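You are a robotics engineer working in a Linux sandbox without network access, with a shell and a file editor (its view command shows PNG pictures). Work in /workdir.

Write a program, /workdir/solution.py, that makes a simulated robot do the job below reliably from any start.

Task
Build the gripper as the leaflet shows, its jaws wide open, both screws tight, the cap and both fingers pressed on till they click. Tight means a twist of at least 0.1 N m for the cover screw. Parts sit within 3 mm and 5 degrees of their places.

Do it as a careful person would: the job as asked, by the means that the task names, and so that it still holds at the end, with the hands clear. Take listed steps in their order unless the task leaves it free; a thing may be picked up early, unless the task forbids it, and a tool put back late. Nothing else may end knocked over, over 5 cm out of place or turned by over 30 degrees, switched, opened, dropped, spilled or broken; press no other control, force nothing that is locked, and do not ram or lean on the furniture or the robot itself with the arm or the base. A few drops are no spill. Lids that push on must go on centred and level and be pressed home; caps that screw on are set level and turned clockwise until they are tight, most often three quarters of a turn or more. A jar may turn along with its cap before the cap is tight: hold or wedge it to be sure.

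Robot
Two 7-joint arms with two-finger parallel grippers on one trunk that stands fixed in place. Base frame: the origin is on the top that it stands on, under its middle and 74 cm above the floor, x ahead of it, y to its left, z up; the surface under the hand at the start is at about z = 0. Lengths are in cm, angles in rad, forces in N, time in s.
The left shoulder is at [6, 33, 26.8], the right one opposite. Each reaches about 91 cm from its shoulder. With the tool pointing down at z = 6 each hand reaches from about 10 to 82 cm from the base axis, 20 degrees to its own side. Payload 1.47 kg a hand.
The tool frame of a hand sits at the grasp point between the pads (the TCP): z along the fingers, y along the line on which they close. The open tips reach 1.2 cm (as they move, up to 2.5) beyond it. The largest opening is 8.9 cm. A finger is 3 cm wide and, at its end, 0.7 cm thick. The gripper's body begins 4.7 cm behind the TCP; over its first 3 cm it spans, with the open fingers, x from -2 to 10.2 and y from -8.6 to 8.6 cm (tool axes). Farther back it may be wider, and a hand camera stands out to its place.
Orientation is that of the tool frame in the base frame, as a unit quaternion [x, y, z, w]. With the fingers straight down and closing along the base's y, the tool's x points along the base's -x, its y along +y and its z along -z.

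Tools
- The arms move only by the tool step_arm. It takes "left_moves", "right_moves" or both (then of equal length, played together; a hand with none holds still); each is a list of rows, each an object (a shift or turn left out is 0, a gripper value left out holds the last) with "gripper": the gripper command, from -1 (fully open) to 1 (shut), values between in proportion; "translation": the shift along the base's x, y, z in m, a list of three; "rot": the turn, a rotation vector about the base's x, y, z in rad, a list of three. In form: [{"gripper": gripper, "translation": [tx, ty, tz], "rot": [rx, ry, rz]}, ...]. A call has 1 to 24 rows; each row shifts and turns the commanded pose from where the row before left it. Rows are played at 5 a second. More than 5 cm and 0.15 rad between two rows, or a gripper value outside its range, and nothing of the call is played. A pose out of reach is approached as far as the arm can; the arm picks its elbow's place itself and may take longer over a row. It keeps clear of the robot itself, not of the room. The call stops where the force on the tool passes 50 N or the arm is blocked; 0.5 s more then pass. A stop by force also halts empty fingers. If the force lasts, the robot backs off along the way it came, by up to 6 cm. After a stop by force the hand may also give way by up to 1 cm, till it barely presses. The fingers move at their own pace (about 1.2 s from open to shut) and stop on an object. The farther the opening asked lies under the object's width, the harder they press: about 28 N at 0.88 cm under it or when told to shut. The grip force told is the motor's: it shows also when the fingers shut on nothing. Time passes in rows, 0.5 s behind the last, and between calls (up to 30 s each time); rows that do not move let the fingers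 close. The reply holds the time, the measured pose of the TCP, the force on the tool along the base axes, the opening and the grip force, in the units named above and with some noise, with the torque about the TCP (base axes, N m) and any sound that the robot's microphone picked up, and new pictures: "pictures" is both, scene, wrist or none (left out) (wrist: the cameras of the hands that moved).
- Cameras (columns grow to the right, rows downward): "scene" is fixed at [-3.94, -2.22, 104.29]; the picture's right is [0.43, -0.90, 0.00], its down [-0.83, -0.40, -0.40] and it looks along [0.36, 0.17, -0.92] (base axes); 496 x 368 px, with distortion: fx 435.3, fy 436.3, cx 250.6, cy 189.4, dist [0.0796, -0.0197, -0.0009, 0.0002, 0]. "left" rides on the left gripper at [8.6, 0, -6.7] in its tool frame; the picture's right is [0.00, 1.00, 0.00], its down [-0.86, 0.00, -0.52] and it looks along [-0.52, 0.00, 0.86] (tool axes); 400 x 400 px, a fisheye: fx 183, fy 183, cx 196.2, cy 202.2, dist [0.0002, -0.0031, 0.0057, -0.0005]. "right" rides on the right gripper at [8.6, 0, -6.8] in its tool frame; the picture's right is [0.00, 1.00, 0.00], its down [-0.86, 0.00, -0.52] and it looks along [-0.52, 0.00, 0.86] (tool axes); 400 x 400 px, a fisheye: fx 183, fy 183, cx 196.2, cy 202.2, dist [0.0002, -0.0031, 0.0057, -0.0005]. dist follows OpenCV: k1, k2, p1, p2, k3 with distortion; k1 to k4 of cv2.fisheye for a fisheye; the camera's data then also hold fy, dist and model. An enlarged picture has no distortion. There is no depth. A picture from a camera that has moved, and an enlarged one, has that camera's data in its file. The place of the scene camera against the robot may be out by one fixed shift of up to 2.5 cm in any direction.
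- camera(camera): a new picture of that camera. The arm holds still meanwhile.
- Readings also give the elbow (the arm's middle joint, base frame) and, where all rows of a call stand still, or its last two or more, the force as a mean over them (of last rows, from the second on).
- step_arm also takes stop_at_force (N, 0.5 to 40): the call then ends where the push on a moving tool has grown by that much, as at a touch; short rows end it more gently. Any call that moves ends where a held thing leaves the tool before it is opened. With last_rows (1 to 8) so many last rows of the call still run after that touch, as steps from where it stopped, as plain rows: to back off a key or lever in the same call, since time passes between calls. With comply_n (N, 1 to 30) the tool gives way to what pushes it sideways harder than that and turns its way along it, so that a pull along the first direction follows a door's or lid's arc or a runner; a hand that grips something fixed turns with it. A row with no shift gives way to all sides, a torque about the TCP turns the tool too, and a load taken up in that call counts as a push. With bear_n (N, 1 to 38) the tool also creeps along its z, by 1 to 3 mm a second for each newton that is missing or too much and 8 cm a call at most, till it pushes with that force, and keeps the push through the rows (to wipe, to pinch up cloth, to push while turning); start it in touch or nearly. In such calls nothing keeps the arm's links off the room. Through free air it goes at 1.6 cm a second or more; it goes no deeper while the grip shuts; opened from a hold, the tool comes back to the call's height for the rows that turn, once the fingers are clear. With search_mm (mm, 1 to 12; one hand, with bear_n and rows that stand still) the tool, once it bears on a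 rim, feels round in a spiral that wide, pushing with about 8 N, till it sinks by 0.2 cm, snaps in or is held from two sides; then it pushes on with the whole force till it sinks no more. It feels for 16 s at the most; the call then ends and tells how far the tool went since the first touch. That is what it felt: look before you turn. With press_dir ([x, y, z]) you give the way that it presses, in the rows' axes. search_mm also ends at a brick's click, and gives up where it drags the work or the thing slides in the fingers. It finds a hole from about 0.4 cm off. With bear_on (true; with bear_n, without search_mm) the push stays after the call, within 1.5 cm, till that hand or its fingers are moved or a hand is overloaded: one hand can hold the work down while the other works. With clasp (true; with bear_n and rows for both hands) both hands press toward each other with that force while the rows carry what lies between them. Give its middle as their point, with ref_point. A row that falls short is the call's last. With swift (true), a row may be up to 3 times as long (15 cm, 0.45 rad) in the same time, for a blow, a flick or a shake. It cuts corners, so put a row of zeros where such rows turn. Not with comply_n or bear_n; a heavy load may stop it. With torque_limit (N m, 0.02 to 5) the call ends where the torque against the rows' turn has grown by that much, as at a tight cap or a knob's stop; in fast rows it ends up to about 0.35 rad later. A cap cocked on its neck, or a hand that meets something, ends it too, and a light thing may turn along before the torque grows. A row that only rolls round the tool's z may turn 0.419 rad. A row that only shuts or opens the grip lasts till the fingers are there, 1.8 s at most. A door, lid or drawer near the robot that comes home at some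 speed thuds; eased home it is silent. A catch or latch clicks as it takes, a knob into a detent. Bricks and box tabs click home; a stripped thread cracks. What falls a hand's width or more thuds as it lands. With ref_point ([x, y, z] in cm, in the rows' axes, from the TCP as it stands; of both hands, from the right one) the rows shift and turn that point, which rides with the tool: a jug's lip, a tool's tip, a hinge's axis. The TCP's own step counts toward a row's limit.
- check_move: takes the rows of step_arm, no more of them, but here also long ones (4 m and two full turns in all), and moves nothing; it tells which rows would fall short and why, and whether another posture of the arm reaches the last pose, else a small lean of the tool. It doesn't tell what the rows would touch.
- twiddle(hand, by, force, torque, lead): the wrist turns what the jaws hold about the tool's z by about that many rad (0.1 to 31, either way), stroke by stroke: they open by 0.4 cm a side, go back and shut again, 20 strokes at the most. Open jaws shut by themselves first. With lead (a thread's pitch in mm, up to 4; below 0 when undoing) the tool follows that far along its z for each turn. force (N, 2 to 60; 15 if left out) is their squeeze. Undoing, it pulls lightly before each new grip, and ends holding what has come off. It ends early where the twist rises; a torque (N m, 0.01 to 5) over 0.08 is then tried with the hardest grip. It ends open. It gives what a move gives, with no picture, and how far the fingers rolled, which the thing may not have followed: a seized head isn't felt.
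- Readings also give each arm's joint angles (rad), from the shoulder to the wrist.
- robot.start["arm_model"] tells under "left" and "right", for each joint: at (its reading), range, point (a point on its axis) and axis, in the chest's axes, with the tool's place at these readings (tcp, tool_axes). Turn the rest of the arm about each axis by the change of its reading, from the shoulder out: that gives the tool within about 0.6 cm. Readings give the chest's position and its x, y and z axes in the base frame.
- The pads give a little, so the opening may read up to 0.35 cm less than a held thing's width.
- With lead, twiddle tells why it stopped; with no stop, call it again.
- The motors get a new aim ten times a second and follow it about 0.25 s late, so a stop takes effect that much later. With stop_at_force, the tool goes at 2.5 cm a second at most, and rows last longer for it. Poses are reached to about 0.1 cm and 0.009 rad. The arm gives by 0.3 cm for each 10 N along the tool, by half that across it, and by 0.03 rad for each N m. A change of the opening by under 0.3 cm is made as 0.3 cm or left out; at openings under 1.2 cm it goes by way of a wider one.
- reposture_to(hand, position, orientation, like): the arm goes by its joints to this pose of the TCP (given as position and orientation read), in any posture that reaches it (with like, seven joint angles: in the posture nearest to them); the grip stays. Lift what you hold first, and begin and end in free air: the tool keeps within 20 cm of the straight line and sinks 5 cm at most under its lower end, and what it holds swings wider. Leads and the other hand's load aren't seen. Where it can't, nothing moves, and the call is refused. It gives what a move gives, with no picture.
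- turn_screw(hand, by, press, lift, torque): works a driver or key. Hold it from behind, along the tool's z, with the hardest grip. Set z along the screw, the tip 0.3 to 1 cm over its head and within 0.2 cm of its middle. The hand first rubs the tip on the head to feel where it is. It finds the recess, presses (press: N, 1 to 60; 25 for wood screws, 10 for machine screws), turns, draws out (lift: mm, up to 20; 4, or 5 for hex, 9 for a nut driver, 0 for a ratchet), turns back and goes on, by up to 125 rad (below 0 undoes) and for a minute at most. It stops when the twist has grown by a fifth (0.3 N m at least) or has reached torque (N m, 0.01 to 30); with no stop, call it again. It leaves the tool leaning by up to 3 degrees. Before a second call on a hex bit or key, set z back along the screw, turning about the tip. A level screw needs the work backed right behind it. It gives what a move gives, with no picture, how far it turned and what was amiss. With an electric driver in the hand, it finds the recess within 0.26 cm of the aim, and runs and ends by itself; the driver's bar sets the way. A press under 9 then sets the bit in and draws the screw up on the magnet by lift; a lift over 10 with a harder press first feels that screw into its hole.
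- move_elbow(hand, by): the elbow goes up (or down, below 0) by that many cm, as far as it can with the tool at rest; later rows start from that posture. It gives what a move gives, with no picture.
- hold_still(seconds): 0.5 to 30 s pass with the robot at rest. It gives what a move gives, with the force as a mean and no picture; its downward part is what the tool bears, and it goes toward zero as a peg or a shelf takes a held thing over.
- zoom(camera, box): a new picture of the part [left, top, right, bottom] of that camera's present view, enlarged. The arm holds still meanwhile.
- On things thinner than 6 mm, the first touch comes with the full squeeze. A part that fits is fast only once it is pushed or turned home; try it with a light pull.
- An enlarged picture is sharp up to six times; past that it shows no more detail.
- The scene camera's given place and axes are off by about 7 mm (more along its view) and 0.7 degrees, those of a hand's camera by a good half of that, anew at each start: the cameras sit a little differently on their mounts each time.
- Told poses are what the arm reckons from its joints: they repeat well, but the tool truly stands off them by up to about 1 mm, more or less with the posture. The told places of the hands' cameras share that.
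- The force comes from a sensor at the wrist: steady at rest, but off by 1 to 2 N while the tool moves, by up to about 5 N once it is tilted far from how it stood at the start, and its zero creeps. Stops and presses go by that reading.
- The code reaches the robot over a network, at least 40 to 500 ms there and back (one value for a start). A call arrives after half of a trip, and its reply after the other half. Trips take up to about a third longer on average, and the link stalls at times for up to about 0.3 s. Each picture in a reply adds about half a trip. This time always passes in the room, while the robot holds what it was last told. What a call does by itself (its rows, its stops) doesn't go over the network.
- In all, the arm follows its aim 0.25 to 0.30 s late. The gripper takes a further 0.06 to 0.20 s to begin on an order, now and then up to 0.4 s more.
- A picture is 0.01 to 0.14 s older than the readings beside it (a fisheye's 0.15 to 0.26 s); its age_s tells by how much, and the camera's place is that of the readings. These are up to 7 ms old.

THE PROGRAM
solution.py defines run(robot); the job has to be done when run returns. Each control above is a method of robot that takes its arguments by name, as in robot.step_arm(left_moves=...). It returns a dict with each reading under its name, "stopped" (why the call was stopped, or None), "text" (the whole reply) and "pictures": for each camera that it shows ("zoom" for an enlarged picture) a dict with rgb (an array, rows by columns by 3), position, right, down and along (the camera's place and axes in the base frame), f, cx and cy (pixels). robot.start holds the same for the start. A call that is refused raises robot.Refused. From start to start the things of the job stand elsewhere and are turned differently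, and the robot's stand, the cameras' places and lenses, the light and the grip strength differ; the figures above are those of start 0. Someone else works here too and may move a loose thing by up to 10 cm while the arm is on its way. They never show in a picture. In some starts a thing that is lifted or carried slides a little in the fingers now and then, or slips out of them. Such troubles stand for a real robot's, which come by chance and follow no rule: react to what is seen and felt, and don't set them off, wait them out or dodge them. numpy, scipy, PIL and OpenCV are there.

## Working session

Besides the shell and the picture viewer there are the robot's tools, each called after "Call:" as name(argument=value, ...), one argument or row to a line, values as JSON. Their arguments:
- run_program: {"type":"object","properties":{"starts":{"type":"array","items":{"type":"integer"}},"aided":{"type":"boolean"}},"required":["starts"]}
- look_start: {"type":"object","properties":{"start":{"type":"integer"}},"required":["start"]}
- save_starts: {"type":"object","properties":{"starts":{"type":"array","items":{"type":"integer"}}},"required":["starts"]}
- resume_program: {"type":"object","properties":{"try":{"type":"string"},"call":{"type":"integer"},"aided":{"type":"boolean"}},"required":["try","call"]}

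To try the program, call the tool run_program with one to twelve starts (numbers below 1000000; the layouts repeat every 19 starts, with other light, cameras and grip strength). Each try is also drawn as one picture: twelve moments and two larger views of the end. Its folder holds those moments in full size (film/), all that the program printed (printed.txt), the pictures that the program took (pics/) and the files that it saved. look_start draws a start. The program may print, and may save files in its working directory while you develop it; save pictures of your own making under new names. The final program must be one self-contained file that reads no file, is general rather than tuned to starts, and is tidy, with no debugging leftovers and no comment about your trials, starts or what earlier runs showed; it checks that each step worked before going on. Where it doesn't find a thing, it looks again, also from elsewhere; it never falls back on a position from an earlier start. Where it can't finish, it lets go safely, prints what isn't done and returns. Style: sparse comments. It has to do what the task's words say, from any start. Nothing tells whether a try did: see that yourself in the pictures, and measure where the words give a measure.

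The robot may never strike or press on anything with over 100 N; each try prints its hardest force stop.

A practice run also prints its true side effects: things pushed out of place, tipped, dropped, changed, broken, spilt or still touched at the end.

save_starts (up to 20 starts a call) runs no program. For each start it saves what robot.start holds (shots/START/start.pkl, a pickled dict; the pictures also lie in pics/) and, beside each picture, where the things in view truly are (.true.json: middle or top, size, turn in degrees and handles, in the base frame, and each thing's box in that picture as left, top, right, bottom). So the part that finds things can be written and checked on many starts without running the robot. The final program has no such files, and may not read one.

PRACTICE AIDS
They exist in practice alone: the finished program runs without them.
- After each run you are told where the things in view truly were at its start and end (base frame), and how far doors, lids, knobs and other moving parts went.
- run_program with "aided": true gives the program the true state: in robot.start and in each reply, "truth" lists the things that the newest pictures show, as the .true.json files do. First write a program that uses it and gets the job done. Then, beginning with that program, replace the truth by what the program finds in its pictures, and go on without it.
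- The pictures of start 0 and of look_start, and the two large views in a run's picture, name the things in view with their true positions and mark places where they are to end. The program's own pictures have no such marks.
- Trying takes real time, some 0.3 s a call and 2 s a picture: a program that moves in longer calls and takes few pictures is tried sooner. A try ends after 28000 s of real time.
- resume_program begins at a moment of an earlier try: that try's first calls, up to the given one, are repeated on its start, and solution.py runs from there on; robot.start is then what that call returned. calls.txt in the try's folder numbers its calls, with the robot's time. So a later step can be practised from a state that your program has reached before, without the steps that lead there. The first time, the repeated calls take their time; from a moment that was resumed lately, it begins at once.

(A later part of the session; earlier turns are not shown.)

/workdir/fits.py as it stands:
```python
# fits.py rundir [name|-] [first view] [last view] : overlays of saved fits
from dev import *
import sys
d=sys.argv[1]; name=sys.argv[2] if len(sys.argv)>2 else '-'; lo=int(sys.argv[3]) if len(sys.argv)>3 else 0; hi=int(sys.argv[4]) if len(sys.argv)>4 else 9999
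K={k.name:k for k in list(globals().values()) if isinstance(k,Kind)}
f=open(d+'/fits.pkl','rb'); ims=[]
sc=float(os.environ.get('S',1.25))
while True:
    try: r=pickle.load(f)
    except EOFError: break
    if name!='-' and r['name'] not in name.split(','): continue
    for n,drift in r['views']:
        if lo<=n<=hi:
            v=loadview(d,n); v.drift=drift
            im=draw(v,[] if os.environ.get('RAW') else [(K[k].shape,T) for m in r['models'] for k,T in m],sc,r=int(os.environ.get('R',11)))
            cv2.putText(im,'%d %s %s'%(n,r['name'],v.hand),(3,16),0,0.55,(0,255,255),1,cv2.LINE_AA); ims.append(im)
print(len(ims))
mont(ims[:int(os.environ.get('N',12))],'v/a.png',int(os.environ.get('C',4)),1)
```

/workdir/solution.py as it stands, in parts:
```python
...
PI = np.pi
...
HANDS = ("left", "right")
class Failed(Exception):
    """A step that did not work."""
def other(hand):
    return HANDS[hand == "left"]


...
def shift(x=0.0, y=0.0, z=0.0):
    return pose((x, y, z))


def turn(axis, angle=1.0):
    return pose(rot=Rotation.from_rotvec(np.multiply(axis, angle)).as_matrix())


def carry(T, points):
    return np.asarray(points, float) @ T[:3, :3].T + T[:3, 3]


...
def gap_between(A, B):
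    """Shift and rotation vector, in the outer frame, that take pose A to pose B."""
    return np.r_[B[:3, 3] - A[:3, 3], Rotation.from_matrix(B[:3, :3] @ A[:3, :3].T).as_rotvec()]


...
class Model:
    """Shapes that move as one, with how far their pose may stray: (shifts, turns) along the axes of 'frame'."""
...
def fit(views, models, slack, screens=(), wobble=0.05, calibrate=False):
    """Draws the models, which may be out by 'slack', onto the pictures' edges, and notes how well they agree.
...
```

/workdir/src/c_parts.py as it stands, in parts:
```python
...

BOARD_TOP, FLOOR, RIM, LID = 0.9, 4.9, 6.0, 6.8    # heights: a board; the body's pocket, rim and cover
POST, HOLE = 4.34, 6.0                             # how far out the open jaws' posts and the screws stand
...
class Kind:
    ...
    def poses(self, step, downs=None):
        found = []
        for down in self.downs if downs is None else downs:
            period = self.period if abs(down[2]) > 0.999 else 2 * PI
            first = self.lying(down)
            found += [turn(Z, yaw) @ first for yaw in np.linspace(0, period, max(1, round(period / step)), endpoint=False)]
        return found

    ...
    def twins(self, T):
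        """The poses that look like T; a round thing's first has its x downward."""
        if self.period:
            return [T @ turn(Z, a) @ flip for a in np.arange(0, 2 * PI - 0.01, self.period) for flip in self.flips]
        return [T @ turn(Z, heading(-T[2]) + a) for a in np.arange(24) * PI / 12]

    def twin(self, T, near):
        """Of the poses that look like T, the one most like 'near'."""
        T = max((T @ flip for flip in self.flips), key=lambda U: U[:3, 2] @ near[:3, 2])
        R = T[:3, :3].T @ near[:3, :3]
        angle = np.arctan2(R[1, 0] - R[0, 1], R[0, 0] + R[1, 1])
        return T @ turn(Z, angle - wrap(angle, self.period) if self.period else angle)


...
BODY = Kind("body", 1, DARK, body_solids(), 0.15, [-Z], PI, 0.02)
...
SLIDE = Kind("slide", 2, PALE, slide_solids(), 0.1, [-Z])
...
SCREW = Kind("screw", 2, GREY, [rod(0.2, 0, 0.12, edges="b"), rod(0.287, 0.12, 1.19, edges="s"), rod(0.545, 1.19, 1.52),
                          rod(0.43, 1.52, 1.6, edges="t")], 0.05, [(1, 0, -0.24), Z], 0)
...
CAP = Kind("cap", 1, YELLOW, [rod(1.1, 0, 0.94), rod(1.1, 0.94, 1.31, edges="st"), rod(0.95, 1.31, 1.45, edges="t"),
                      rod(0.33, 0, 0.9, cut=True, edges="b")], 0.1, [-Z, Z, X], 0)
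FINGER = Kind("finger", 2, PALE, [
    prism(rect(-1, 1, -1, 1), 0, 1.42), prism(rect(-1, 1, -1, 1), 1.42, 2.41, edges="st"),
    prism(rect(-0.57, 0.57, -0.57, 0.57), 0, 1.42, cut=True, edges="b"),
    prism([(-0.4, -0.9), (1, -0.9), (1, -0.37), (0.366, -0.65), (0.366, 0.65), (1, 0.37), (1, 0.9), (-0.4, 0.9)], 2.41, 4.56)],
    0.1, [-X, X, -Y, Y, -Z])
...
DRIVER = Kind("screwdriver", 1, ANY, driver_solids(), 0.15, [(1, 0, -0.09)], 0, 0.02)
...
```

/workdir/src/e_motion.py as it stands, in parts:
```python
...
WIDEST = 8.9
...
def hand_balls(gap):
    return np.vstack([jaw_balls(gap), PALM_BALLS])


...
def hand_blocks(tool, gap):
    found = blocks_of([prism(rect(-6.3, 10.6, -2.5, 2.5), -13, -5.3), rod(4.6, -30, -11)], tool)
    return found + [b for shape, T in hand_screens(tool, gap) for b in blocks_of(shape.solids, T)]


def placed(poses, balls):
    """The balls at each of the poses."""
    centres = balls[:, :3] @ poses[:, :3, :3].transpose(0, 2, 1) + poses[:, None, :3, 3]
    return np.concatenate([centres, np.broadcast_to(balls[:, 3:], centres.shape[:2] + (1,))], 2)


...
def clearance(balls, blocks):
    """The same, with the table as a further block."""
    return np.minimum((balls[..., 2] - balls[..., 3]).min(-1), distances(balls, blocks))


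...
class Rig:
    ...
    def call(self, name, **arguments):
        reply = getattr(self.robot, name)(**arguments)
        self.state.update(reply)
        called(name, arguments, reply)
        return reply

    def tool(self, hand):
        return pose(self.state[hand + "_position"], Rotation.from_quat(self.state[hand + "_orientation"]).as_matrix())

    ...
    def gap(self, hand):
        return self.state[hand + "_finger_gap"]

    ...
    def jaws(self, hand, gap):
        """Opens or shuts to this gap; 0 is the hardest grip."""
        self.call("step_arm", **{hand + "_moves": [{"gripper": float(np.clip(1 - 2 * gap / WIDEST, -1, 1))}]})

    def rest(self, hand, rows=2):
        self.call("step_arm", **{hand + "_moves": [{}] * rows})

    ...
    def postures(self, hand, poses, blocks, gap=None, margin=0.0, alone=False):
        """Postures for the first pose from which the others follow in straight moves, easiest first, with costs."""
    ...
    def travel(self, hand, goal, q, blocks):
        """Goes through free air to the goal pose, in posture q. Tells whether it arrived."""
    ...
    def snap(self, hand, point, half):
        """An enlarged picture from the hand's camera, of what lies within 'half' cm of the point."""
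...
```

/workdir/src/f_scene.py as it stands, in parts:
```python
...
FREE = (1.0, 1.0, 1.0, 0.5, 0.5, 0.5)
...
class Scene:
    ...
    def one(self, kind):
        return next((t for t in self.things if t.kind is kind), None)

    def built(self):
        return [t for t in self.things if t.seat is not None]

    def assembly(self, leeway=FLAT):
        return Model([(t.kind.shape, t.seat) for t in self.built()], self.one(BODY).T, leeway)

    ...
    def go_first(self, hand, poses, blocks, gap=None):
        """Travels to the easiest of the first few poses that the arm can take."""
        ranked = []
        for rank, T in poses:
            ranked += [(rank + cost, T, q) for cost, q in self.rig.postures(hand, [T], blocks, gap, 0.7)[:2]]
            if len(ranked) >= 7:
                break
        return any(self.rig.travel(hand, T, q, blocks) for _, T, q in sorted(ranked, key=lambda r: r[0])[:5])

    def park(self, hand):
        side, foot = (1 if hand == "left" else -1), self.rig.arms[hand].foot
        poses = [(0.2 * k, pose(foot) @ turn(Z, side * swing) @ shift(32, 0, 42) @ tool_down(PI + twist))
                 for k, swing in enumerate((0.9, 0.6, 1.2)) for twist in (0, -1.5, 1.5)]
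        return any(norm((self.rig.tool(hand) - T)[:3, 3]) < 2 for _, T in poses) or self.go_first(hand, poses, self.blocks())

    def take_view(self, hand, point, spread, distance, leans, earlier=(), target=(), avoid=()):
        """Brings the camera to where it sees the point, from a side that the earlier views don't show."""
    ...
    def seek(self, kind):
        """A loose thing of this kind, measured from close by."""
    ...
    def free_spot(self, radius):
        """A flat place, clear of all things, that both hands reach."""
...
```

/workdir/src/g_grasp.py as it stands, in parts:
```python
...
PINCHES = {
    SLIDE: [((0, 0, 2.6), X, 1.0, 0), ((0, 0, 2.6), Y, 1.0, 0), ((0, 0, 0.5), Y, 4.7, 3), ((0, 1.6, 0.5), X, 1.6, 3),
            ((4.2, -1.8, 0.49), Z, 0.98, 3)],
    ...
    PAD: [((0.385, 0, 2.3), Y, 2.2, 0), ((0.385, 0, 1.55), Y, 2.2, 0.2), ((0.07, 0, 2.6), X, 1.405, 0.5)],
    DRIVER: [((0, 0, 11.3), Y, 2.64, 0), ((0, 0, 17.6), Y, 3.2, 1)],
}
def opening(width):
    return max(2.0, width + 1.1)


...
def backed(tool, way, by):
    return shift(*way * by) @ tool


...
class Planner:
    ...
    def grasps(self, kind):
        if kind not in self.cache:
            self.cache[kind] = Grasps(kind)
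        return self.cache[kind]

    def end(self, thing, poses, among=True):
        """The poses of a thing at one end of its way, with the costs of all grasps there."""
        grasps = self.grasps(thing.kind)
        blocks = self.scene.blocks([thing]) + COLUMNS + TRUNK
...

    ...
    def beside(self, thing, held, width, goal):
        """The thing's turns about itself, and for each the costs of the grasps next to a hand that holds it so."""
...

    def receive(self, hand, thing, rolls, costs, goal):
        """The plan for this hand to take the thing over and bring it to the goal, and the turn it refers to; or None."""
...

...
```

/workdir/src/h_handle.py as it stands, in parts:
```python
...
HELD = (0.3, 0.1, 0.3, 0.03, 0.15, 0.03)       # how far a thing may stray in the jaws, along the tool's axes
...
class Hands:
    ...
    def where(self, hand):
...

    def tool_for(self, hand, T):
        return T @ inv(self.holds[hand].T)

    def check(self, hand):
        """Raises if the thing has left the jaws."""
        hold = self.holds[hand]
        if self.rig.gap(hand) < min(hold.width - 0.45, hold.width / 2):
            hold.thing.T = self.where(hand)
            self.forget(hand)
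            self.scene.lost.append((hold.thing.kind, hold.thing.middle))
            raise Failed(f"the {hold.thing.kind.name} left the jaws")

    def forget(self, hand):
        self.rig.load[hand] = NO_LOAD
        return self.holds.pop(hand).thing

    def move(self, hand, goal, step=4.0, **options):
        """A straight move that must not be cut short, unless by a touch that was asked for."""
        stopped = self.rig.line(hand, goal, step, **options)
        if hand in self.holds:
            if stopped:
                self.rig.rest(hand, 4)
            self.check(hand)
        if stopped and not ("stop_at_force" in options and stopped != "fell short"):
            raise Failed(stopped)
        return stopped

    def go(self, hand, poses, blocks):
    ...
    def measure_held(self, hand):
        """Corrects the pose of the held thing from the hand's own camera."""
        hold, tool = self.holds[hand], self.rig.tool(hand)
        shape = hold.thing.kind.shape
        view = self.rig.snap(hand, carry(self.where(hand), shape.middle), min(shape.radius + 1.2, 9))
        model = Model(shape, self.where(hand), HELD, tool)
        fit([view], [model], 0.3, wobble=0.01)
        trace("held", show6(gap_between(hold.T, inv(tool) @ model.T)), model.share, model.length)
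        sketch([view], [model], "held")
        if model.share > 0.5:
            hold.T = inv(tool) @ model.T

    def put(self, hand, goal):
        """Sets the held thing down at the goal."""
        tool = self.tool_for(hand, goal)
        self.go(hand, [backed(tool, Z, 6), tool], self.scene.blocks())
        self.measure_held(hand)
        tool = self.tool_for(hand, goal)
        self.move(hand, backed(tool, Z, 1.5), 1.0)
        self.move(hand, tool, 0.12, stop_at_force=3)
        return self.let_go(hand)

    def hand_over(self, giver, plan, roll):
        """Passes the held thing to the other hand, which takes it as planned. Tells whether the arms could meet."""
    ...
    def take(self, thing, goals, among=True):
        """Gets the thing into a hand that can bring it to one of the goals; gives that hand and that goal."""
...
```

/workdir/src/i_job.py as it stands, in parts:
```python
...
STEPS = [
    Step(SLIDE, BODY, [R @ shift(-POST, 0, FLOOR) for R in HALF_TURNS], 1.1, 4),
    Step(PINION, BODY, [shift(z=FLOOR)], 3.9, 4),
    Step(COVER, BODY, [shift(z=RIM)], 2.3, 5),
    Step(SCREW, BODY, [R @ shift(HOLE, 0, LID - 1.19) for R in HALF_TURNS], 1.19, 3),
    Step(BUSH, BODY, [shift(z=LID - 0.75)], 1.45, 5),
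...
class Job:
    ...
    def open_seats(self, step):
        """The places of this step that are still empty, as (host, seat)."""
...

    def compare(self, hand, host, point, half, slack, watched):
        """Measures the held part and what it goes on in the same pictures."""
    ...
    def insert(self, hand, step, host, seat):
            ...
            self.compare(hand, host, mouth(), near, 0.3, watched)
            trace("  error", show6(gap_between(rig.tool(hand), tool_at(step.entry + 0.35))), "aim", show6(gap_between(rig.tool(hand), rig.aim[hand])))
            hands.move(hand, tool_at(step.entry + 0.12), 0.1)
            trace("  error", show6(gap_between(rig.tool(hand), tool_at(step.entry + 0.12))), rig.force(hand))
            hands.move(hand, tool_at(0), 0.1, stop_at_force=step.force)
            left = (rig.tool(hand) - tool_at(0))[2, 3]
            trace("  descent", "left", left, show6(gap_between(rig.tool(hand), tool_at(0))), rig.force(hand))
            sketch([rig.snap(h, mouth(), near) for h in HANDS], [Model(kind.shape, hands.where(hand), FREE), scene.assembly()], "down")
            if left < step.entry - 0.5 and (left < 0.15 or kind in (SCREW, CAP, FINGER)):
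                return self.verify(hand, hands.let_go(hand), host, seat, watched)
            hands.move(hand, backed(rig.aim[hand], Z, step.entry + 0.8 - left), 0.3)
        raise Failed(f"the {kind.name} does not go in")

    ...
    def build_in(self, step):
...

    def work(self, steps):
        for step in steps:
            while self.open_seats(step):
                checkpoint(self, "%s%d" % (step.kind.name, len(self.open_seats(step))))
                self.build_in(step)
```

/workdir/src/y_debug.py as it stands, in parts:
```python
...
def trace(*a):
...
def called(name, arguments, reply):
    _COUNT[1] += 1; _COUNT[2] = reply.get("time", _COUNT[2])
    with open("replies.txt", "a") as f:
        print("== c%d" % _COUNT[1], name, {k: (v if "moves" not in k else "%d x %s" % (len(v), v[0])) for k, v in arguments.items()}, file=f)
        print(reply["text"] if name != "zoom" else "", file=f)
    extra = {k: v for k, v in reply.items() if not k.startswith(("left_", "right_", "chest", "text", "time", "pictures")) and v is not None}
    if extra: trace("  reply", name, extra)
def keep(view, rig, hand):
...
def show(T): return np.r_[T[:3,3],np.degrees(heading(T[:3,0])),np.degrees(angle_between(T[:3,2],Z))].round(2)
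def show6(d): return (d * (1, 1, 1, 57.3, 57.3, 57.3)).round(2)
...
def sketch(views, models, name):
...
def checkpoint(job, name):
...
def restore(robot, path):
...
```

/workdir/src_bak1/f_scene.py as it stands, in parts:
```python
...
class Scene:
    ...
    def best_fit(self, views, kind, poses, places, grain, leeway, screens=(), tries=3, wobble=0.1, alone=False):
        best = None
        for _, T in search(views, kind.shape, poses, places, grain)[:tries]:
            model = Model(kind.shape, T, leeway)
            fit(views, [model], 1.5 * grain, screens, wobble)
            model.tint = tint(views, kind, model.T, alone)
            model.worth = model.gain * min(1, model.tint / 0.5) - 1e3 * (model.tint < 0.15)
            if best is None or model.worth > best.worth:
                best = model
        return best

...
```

View /workdir/runs/013_start0/film.png

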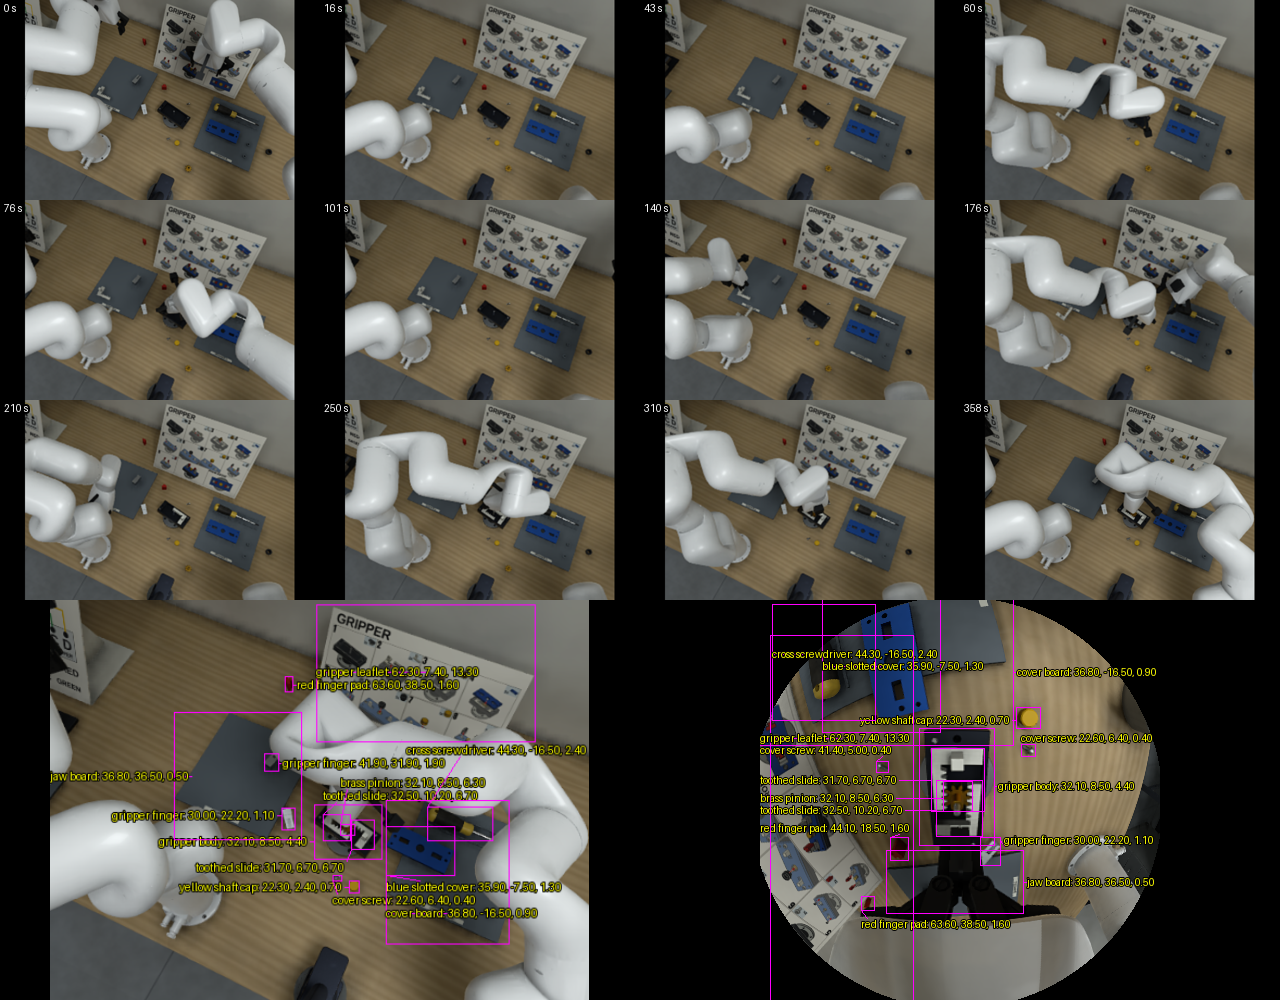

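```bash
cd /workdir
cat > tr.sh <<'E'
#!/bin/bash
grep -v " travel \|candidate\| big " /workdir/runs/$1/trace.txt | cut -c1-${W:-210}
E
chmod +x tr.sh
cat > res.sh <<'E'
#!/bin/bash
# res.sh RUN checkpoint [python statement] : builds a solution.py that resumes there; prints the call number
cd /workdir
cat > xr.py <<F
def run(robot):
    job = restore(robot, "/workdir/runs/$1/check_$2.pkl")
    try:
        ${3:-job.work()}
        checkpoint(job, "end")
    except Failed as e:
        trace("FAILED", e); print(e)
F
./build.sh xr.py; grep "checkpoint $2" runs/$1/trace.txt | tail -1
E
chmod +x res.sh
python3 - <<'E'
p='src/y_debug.py'; s=open(p).read()
s=s.replace('''not k.startswith(("left_", "right_", "chest", "text", "time", "pictures")) and v is not None}''','''not k.startswith(("left", "right", "chest", "text", "time", "pictures", "stopped (")) and v is not None and name != "zoom"}''')
s=s.replace('''    if extra: trace("  reply", name, extra)''','''    if extra: trace("  reply", name, str(extra).replace("the force on the tool changed by as much as was asked; the commanded pose now lies on the row's line, as far along as the tool got", "touch"))''')
open(p,'w').write(s)

p='src/e_motion.py'; s=open(p).read()
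s=s.replace('''        called(name, arguments, reply)
''','''        called(name, arguments, reply)
        if "left the tool" in (reply["stopped"] or ""):
            self.aim = {h: self.tool(h) for h in HANDS}
            raise Failed("a thing left the jaws")
''')
open(p,'w').write(s)

p='src/c_parts.py'; s=open(p).read()
s=s.replace("= 0.9, 4.9, 6.0, 6.8 ","= 0.9, 4.98, 6.0, 6.8")
open(p,'w').write(s)

p='src/f_scene.py'; s=open(p).read()
s=s.replace('''        return any(self.rig.travel(hand, T, q, blocks) for _, T, q in sorted(ranked, key=lambda r: r[0])[:5])''','''        arrived = any(self.rig.travel(hand, T, q, blocks) for _, T, q in sorted(ranked, key=lambda r: r[0])[:5])
        if not arrived: trace("NO POSE", hand, len(poses), len(ranked))
        return arrived''')
open(p,'w').write(s)

p='src/g_grasp.py'; s=open(p).read()
s=s.replace("((0, 0, 17.6), Y, 3.2, 1)]","((0, 0, 17.0), Y, 3.26, 1)]")
s=s.replace('''    SLIDE: [((0, 0, 2.6), X''','''    BODY: [((x, 0, 5.2), Y, 5.8, 0) for x in (-4.5, 4.5)],
    SLIDE: [((0, 0, 2.6), X''')
open(p,'w').write(s)

p='src/h_handle.py'; s=open(p).read()
old=s[s.index("    def check(self, hand):"):s.index("    def forget")]
new='''    def gripping(self, hand):
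        """Whether the hand still holds its thing; one that is gone is noted as lost."""
        hold = self.holds[hand]
        if self.rig.gap(hand) > hold.width / 2:
            return True
        self.scene.lost.append((hold.thing.kind, carry(self.where(hand), hold.thing.kind.shape.middle)))
        self.forget(hand)
        self.rig.jaws(hand, WIDEST)
        return False

    def check(self, hand):
        if hand in self.holds and not self.gripping(hand):
            raise Failed("a thing left the jaws")

'''
s=s.replace(old,new)
s=s.replace('''        if hand in self.holds:
            if stopped:
                self.rig.rest(hand, 4)
            self.check(hand)
''','''        self.check(hand)
''')
s=s.replace('''        if hand in self.holds:
            if not arrived:
                self.rig.rest(hand, 4)
            self.check(hand)
''','''        self.check(hand)
''')
old=s[s.index("        model = Model(shape, self.where(hand), HELD, tool)"):s.index("    def put(")]
new='''        best, middle = None, carry(hold.T, shape.middle)
        for x, z, pitch in itertools.product((0, -0.5, 0.5), (0, 0.5, 1.0), (0, -0.2, 0.2)):
            model = Model(shape, tool @ shift(x, 0, 2 + z) @ turn(Y, pitch) @ shift(z=-2) @ hold.T, HELD, tool)
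            fit([view], [model], 0.35, wobble=0.01)
            best = model if best is None or model.gain > best.gain else best
            if best is model and model.share > 0.66:
                break
        trace("held", show6(gap_between(hold.T, inv(tool) @ best.T)), best.share, best.length, (x, z, pitch))
        sketch([view], [best], "held")
        if best.share > 0.5:
            hold.T = inv(tool) @ best.T

'''
s=s.replace(old,new.replace("best, middle = None, carry(hold.T, shape.middle)","best = None"))
s+='''
    def empty(self):
        """Lays down whatever the hands still hold, and clears them away."""
        rig, scene = self.rig, self.scene
        for hand in list(self.holds):
            rig.rest(hand, 8)
            if self.gripping(hand):
                self.lay_down(hand)
        for hand in HANDS:
            scene.park(hand)

    def lay_down(self, hand):
        rig, scene, kind = self.rig, self.scene, self.holds[hand].thing.kind
        scene.park(other(hand))
        spot, blocks = scene.free_spot(kind.shape.radius), scene.blocks()
        balls = hand_balls(opening(self.holds[hand].width))
        lying = [T for down in kind.downs for T in kind.twins(kind.lying(down))]
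        tools = np.array([self.tool_for(hand, T) for T in lying])
        rises = np.maximum(0.08, 0.15 - clearance(placed(tools, balls), []))
        for i, yaw in itertools.product(np.argsort(rises + 0.3 * tools[:, 2, 2])[:3], np.arange(8) * PI / 4):
            goal = shift(*spot + rises[i] * Z) @ turn(Z, yaw) @ lying[i]
            tool = self.tool_for(hand, goal)
            if rig.postures(hand, [backed(tool, Z, 6), tool], blocks):
                return self.put(hand, goal)
        raise Failed(f"no place to lay the {kind.name} down")
'''
open(p,'w').write(s)

p='src/i_job.py'; s=open(p).read()
s=s.replace('''            if left < step.entry - 0.5 and (left < 0.15 or kind in (SCREW, CAP, FINGER)):
''','''            if kind in (CAP, FINGER) and left < step.entry - 0.25:
                for force in (6, 6, 6, 6, 6):
                    hands.move(hand, tool_at(-0.8), 0.06, stop_at_force=force)
                    rig.rest(hand)
                    trace("  push", "left", (rig.tool(hand) - tool_at(0))[2, 3], (rig.aim[hand] - tool_at(0))[2, 3], rig.force(hand))
                left = 0
            if left < step.entry - 0.5 and (left < 0.15 or kind is SCREW):
''')
old=s[s.index("    def work("):]
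new='''    # ---- the screws

    def drive(self, hand, screw):
        rig, scene, hands, body = self.rig, self.scene, self.hands, self.scene.one(BODY)

        def tool_at(height):
            tip = body.T @ shift(*screw.seat[:2, 3], screw.seat[2, 3] + SCREW.shape.high[2] + height)
            return hands.tool_for(hand, DRIVER.twin(tip, hands.where(hand)))

        first = min((hands.tool_for(hand, T) for T in DRIVER.twins(body.T @ shift(*screw.seat[:2, 3], LID + 1.5))),
                    key=lambda T: min([c + abs(q[6]) for c, q in rig.postures(hand, [T], scene.blocks())] + [99]))
        hands.go(hand, [backed(first, Z, 4), first], scene.blocks())
        hands.measure_held(hand)
        views = self.compare(hand, body, screw.middle + 3 * Z, 10, 0.5, False)
        hands.move(hand, tool_at(2), 0.8)
        watched = scene.take_view(other(hand), screw.middle + 1.5 * Z, 0.45, 23, (1.1, 0.95, 0.8), views,
                                  avoid=hand_blocks(tool_at(0), rig.gap(hand)))
        self.compare(hand, body, screw.middle + 5 * Z, 10, 0.4, watched)
        hands.move(hand, tool_at(0.9), 0.3)
        self.compare(hand, body, screw.middle + 2 * Z, 5, 0.3, watched)
        hands.move(hand, tool_at(0.6), 0.1)
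        trace("driver in tool", show(hands.holds[hand].T), show(rig.tool(hand)))
        for _ in range(3):
            reply = rig.call("turn_screw", hand=hand, by=60, press=10, lift=4, torque=0.2)
            trace("turn_screw", reply["text"].split("chest axes")[-1][50:], rig.force(hand))
            rig.aim[hand] = rig.tool(hand)
            sketch([rig.snap(h, screw.middle, 5) for h in HANDS], [Model(DRIVER.shape, hands.where(hand), FREE), scene.assembly()], "turned")
            break
        hands.move(hand, backed(rig.aim[hand], Z, 3), 0.5)
        self.compare(hand, body, screw.middle + 2 * Z, 8, 0.5, watched)
        scene.park(other(hand))

    def tighten(self):
        scene, hands = self.scene, self.hands
        driver, screws = scene.seek(DRIVER), [t for t in scene.built() if t.kind is SCREW]
        self.rest_pose, grasps = driver.T, hands.planner.grasps(DRIVER)
        behind = (grasps.poses[:, 2, 2] < -0.999) & (np.abs(grasps.poses[:, 0, 3]) < 0.1) & (grasps.poses[:, 2, 3] > 17)
        hand, _ = hands.take(driver, DRIVER.twins(screws[0].T @ shift(z=2.2))[::3], behind)
        for screw in screws:
            self.drive(hand, screw)
        hold = hands.holds[hand]
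        goal = hands.planner.end(driver, DRIVER.twins(self.rest_pose))
        passed = hands.planner.receive(other(hand), driver, *hands.planner.beside(driver, inv(hold.T), hold.width, goal), goal)
        if not passed or not hands.hand_over(hand, *passed):
            raise Failed("the screwdriver cannot be put back")
        hands.put(other(hand), passed[0].poses[0])

    def work(self, steps=STEPS):
        for step in steps:
            failures = 0
            while self.open_seats(step):
                checkpoint(self, "%s%d" % (step.kind.name, len(self.open_seats(step))))
                try:
                    self.build_in(step)
                except Failed as why:
                    trace("RETRY", why)
                    failures += 1
                    self.hands.empty()
                    if failures > 3:
                        raise
            if step.kind is SCREW and not getattr(self, "tight", False):
                checkpoint(self, "driver")
                self.tighten()
                self.tight = True
'''
s=s.replace(old,new)
open(p,'w').write(s)
E
./res.sh 013_start0 cover1 "job.tight=True; job.work()"; python3 fits.py runs/013_start0 - 42 77; 
```

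```text
c194 v77 t312 cpu44 checkpoint cover1
36
```

Call:
resume_program(
  try="013_start0",
  call=194,
)

```text
start 0: the program ran to its end; ended at 691 s after 214 calls; force stops 0; side effects: none; picture: runs/014_start0/film.png
truly, at the start (base frame, cm): gripper body middle [32.1, 8.5, 4.4], turned -102.0 degrees; toothed slide middle [29.8, 42.0, 2.6], turned -90.0 degrees; red finger pad middle [44.1, 18.5, 1.6], turned -158.0 degrees; toothed slide middle [21.5, 38.0, 2.2], turned -11.0 degrees; red finger pad middle [63.6, 38.5, 1.6], turned 138.0 degrees; brass pinion middle [14.6, -6.0, 1.3], turned -56.0 degrees; blue slotted cover middle [35.3, -13.5, 1.3], turned -90.0 degrees; flanged bush middle [34.9, -33.5, 0.8], turned 73.0 degrees; gripper finger middle [30.0, 22.2, 1.1], turned -112.0 degrees; gripper finger middle [41.9, 31.9, 1.9], turned -12.0 degrees; yellow shaft cap middle [22.3, 2.4, 0.7], turned 144.0 degrees; cover screw middle [41.4, 5.0, 0.4], turned 129.0 degrees; cover screw middle [22.6, 6.4, 0.4], turned -37.0 degrees; gripper leaflet middle [62.3, 7.4, 13.3], turned -90.0 degrees; cross screwdriver middle [44.3, -16.5, 2.4], turned -90.0 degrees; jaw board middle [36.8, 36.5, 0.5], turned -90.0 degrees
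truly, at the end (base frame, cm): gripper body middle [32.1, 8.5, 4.4], turned -102.0 degrees; toothed slide middle [31.7, 6.7, 6.7], turned 78.0 degrees; red finger pad middle [44.1, 18.5, 1.6], turned -158.0 degrees; toothed slide middle [32.5, 10.2, 6.7], turned -102.0 degrees; red finger pad middle [63.6, 38.5, 1.6], turned 138.0 degrees; brass pinion middle [32.1, 8.5, 6.3], turned 6.0 degrees; blue slotted cover middle [32.1, 8.5, 6.5], turned -102.0 degrees; flanged bush middle [34.9, -33.5, 0.8], turned 73.0 degrees; gripper finger middle [30.0, 22.2, 1.1], turned -112.0 degrees; gripper finger middle [41.9, 31.9, 1.9], turned -12.0 degrees; yellow shaft cap middle [22.3, 2.4, 0.7], turned 144.0 degrees; cover screw middle [41.4, 5.0, 0.4], turned 129.0 degrees; cover screw middle [46.1, 10.3, 0.4], turned 88.0 degrees
the screw had to be laid down first
```

```bash
cd /workdir && ./tr.sh 014_start0; python3 fits.py runs/014_start0 compare,verify,down,held 84 100
```

```text
c194 v77 t312 cpu0 checkpoint cover1
c204 v80 t328 cpu1 identify cover 0.86/149.5 0.86/149.5
c204 v80 t328 cpu1 inspect right cover 3 [ 35.36 -13.55   0.88  90.02   0.25] True [ 35.36 -13.55   0.88  90.     0.19] low 0.86 0.85 0.91
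c204 v80 t328 cpu2 pick right cover cost 2.50 grasp [ -0.     0.     2.32 180.   180.  ] tool [ 35.36 -13.54   3.2  -90.   179.81]
c209 v81 t337 cpu2 last look [-0.03  0.   -0.01  0.1   0.   -0.16] 0.87 88.81
c211 v81 t342 cpu2 down [ 0.01  0.02  0.03 -0.24  0.02 -0.16] [0.1 0.  0.2]
c213 v81 t346 cpu2 closed right cover gap 5.80 width 5.80 [-0.3 -0.2  1. ]
c217 v81 t351 cpu2   reply reposture_to {'stopped': 'stopped (right hand): the held thing left the tool; the commanded pose is now the measured one', 'heard': 'thud'}
c217 v81 t351 cpu2 RETRY a thing left the jaws
c221 v81 t361 cpu2 checkpoint cover1
c236 v86 t385 cpu3 identify cover 0.86/142.8 0.86/143.6
c236 v86 t385 cpu3 inspect right cover 3 [36.03 -7.97  0.87 87.19  0.02] True [36.03 -7.97  0.87 87.19  0.02] low 0.87 0.86 0.91
c236 v86 t385 cpu4 pick right cover cost 2.67 grasp [ -0.     0.     2.32 180.   180.  ] tool [ 36.03  -7.97   3.19 -92.81 179.98]
c241 v87 t396 cpu4 last look [-0.02 -0.02 -0.01 -0.    0.01 -0.02] 0.89 88.81
c243 v87 t401 cpu4 down [ 0.    0.05 -0.01 -0.22  0.08 -0.17] [0.1 0.  0.2]
c245 v87 t404 cpu4 closed right cover gap 5.80 width 5.80 [0.6 0.4 0.1]
c251 v88 t411 cpu4 held [-0.01 -0.08  0.03  0.08 -0.1   0.29] 0.89 85.06 (0, 0, 0)
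c252 v89 t411 cpu4 compare held [-0.01  0.01 -0.03  0.37 -0.08 -0.02] 0.87 78.01 body [ 0.15 -0.06 -0.01 -0.04  0.    0.  ] 0.74 drift [ 0. -0.  0.]
c256 v91 t416 cpu4 compare held [ 0.    0.01 -0.02 -0.34  0.24 -0.02] 0.88 163.66 body [ 0.01 -0.   -0.05 -0.21 -0.15  0.02] 0.71 drift [ 0.22  0.14 -0.01]
c259 v93 t419 cpu4 compare held [ 0.02 -0.03  0.03 -0.16 -0.03 -0.12] 0.88 163.66 body [ 0.01 -0.03 -0.01 -0.15 -0.    0.15] 0.72 drift [ 0.2   0.13 -0.04]
c259 v93 t419 cpu4   error [ 0.04  0.05  0.   -0.2  -0.17 -0.17] aim [ 0.06  0.02 -0.02  0.   -0.02 -0.2 ]
c260 v93 t421 cpu4   error [ 0.    0.07  0.02  0.05 -0.11 -0.17] [ 0.1 -0.3 -1.4]
c262 v93 t428 cpu4   descent left 0.10 [-0.01  0.01 -0.1   0.23  0.03 -0.01] [ 0.3 -0.2 -0.7]
c269 v97 t433 cpu5 verify cover [-0.   -0.01  0.02  0.64  0.03  0.05] 0.90 0.76 body [32.21  8.41 -0.01 77.97  0.49]
c270 v97 t436 cpu5 checkpoint screw2
c281 v100 t450 cpu6 identify screw 0.62/6.6 0.61/6.6 0.33/-0.1 0.60/6.2
c281 v100 t450 cpu6 inspect right screw 3 [ 23.24   5.97   0.25 154.27  75.03] True [ 23.25   5.96   0.26 143.64  76.43] low 0.01 0.62 0.83
c281 v100 t450 cpu10 pick right screw cost 1.98 grasp [ -2.12   0.     1.93 180.   105.  ] tool [ 22.15   6.78   2.78 -36.36 178.57]
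c286 v101 t462 cpu10 last look [-0.   -0.02 -0.    0.03  0.04 -0.2 ] 0.72 9.01
c288 v101 t468 cpu10 down [ 0.   -0.02  0.04  0.13  0.12  0.09] [0.3 0.  0.3]
c290 v101 t470 cpu10 closed right screw gap 1.07 width 1.09 [0.3 0.1 0.3]
c296 v102 t481 cpu10 held [-1.07  0.01  0.99  0.03 -5.24 -0.11] 0.59 8.61 (0.5, 1.0, 0.2)
c301 v102 t491 cpu10 RETRY the screw had to be laid down first
c303 v102 t497 cpu10 checkpoint screw2
c315 v104 t519 cpu11 refused right [ 1.44  0.23  0.    2.08 -0.46  0.85 -1.38] it found no way there; nothing moved
c316 v104 t520 cpu11 refused right [ 1.4   0.23  0.05  2.08 -0.48  0.85 -1.38] it found no way there; nothing moved
c319 v105 t524 cpu12 identify screw 0.09/-1000.1 0.56/6.5 0.27/-1.4 0.57/6.5
c319 v105 t524 cpu12 inspect right screw 3 [16.49 17.08  0.25 10.26 76.1 ] True [16.48 17.08  0.25 12.75 76.48] low 0.00 0.57 0.75
c319 v105 t524 cpu15 pick right screw cost 1.88 grasp [ -2.12   0.     1.93 180.   105.  ] tool [  17.83   17.38    2.77 -167.25  178.52]
c322 v106 t531 cpu15 last look [-0.02 -0.01 -0.    0.01 -0.02 -0.04] 0.56 9.01
c324 v106 t537 cpu15 down [-0.02  0.    0.05 -0.06 -0.08  0.03] [0.2 0.2 0.1]
c326 v106 t540 cpu15 closed right screw gap 1.07 width 1.09 [0.1 0.1 0. ]
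c332 v107 t546 cpu15 held [ 0.09 -0.02 -0.02 -0.39 -0.9   1.37] 0.72 8.01 (0, 0, 0)
c337 v107 t556 cpu15 RETRY the screw had to be laid down first
c339 v107 t561 cpu15 checkpoint screw2
c347 v110 t574 cpu16 identify screw 0.64/8.2 0.63/8.2 0.32/-0.3 0.63/8.2
c347 v110 t574 cpu16 inspect left screw 3 [ 45.11  10.18   0.16 -21.32  76.26] True [45.11 10.18  0.16  0.86 76.47] low -0.09 0.64 0.91
c347 v110 t574 cpu19 pick left screw cost 2.61 grasp [ -2.12   0.     1.93 180.   105.  ] tool [  46.49   10.2     2.67 -179.14  178.53]
c351 v111 t584 cpu20 last look [ 0.01 -0.02  0.    0.   -0.04 -0.09] 0.60 8.81
c353 v111 t589 cpu20 down [-0.02 -0.03  0.02  0.01 -0.17  0.26] [0.3 0.  1.5]
c355 v111 t592 cpu20 closed left screw gap 1.04 width 1.09 [0.2 0.  1.5]
c365 v112 t609 cpu20 held [-0.12 -0.11 -0.09 -0.22 -0.44  0.78] 0.79 7.61 (0, 0, 0)
c370 v112 t619 cpu20 RETRY the screw had to be laid down first
c372 v112 t623 cpu20 checkpoint screw2
c384 v115 t648 cpu23 identify screw 0.57/6.1 0.57/6.0 0.32/-0.2 0.53/5.2
c384 v115 t648 cpu23 inspect right screw 3 [  18.17   12.92    0.22 -104.94   75.74] True [ 18.17  12.93   0.23 -89.86  76.49] low -0.02 0.56 0.83
c384 v115 t648 cpu26 pick right screw cost 2.33 grasp [ -2.12   0.     1.93 180.   105.  ] tool [ 18.17  11.55   2.74  90.14 178.51]
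c388 v116 t658 cpu26 last look [-0.01 -0.03  0.   -0.03  0.    0.1 ] 0.69 8.96
c390 v116 t664 cpu26 down [ 0.02  0.   -0.01  0.32 -0.16 -0.25] [0.1 0.3 0.2]
c392 v116 t666 cpu26 closed right screw gap 1.07 width 1.09 [0.1 0.2 0.4]
c399 v117 t677 cpu26 held [ 0.03 -0.02 -0.07 -0.18  0.79  0.72] 0.75 7.61 (0, 0, 0)
c404 v117 t687 cpu26 RETRY the screw had to be laid down first
c406 v117 t691 cpu26 FAILED the screw had to be laid down first
10
```

View /workdir/v/a.png

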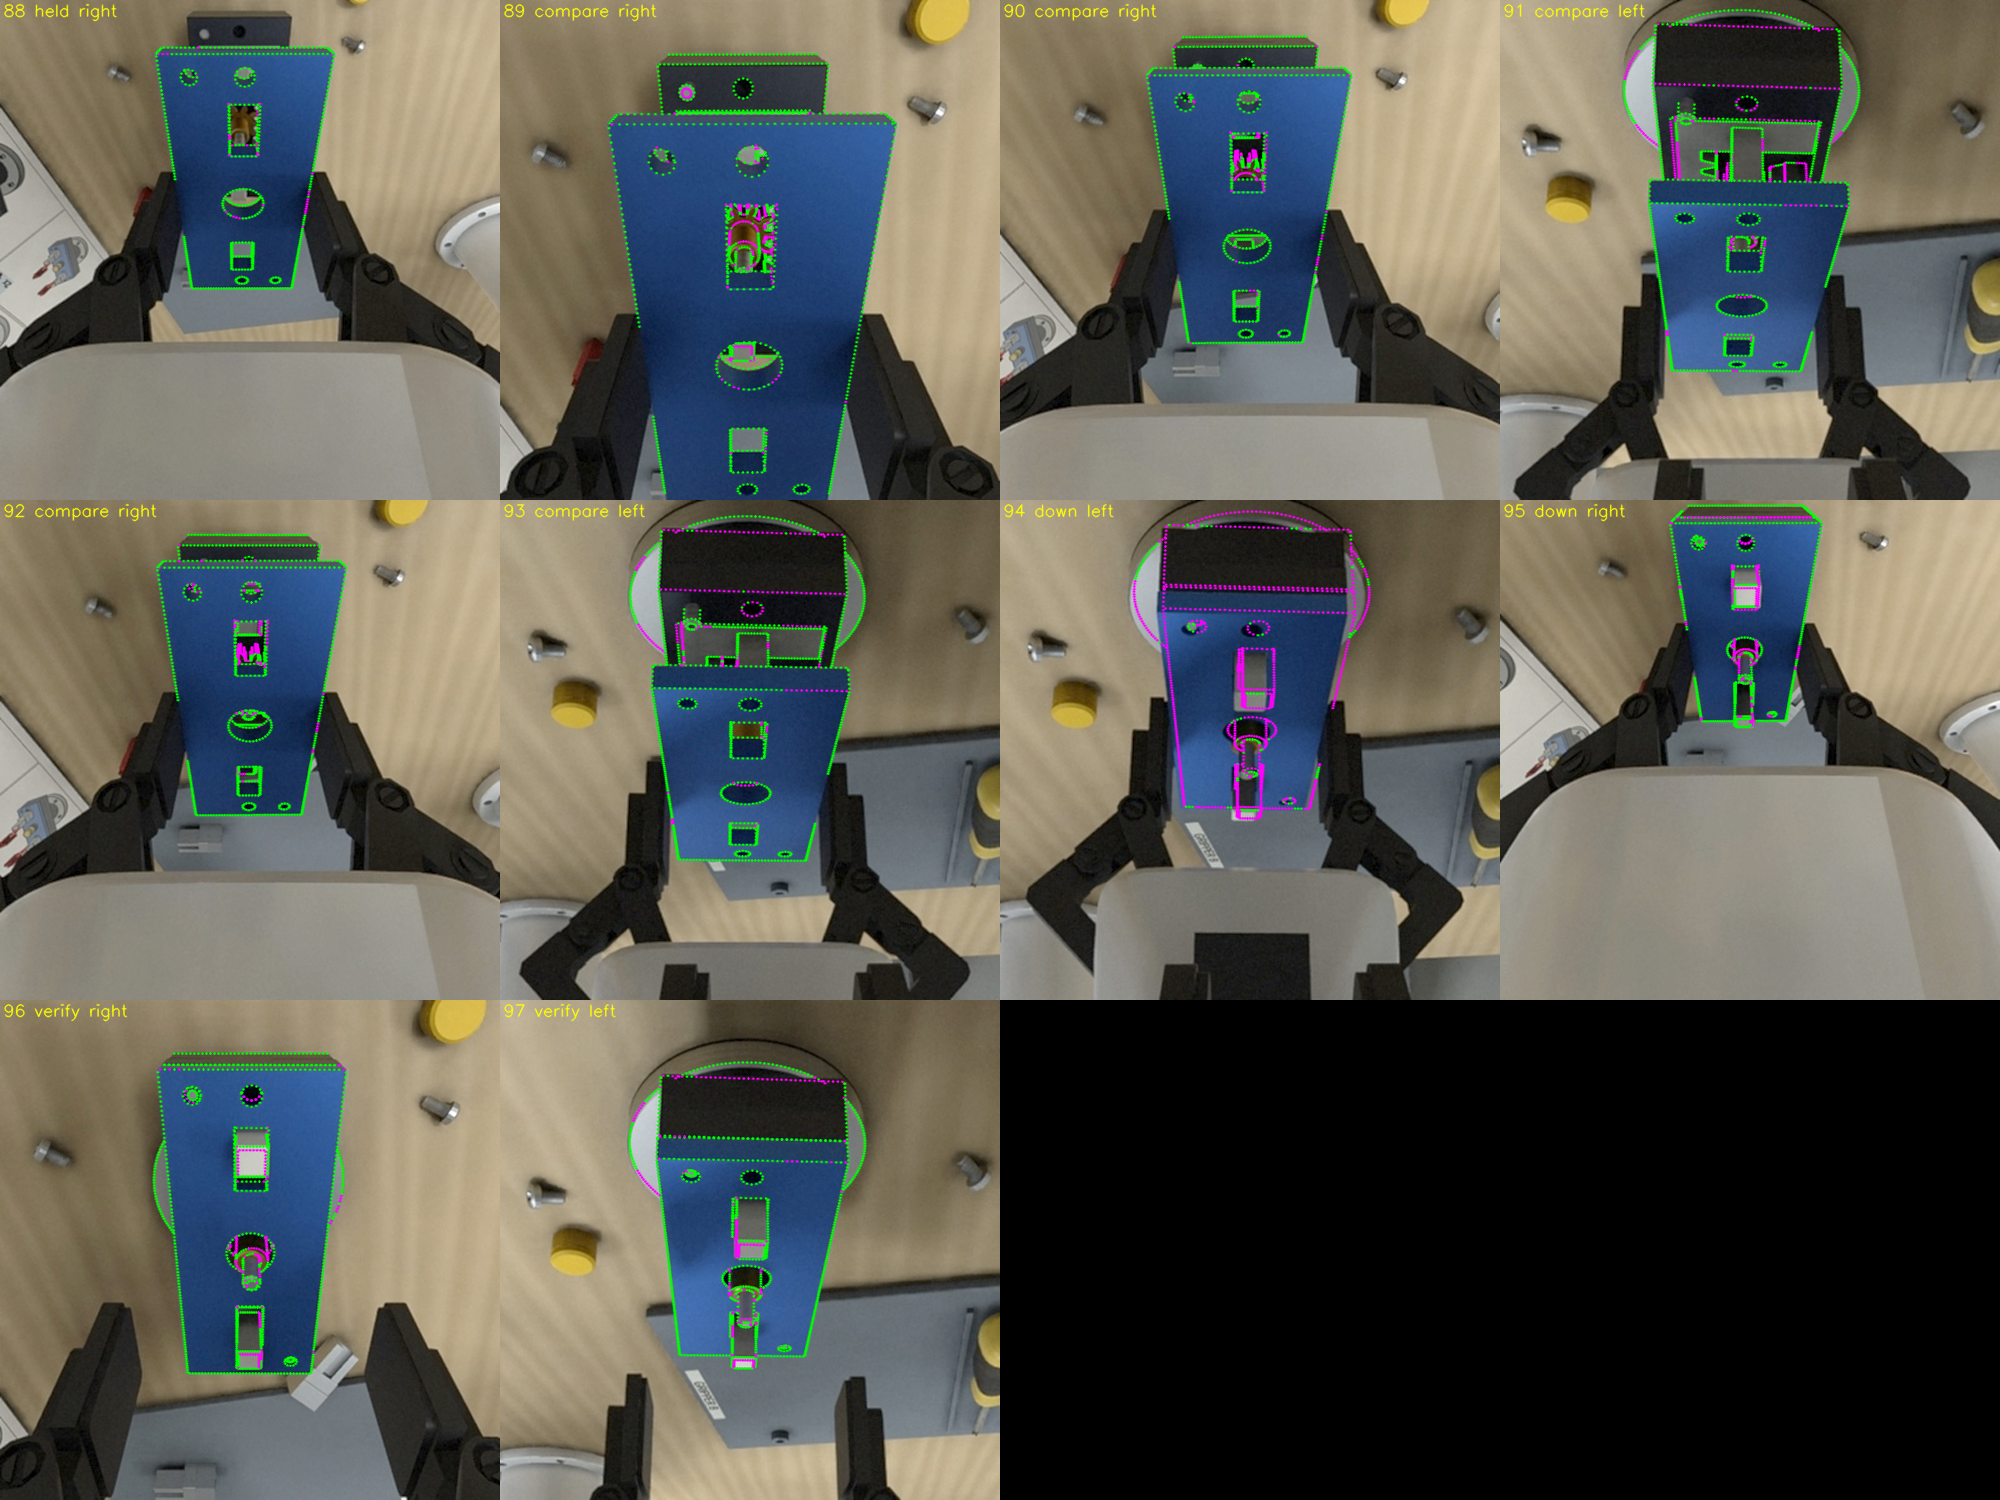

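```bash
cd /workdir && S=0.9 R=9 C=5 N=10 python3 fits.py runs/014_start0 - 98 107
```

```text
10
```

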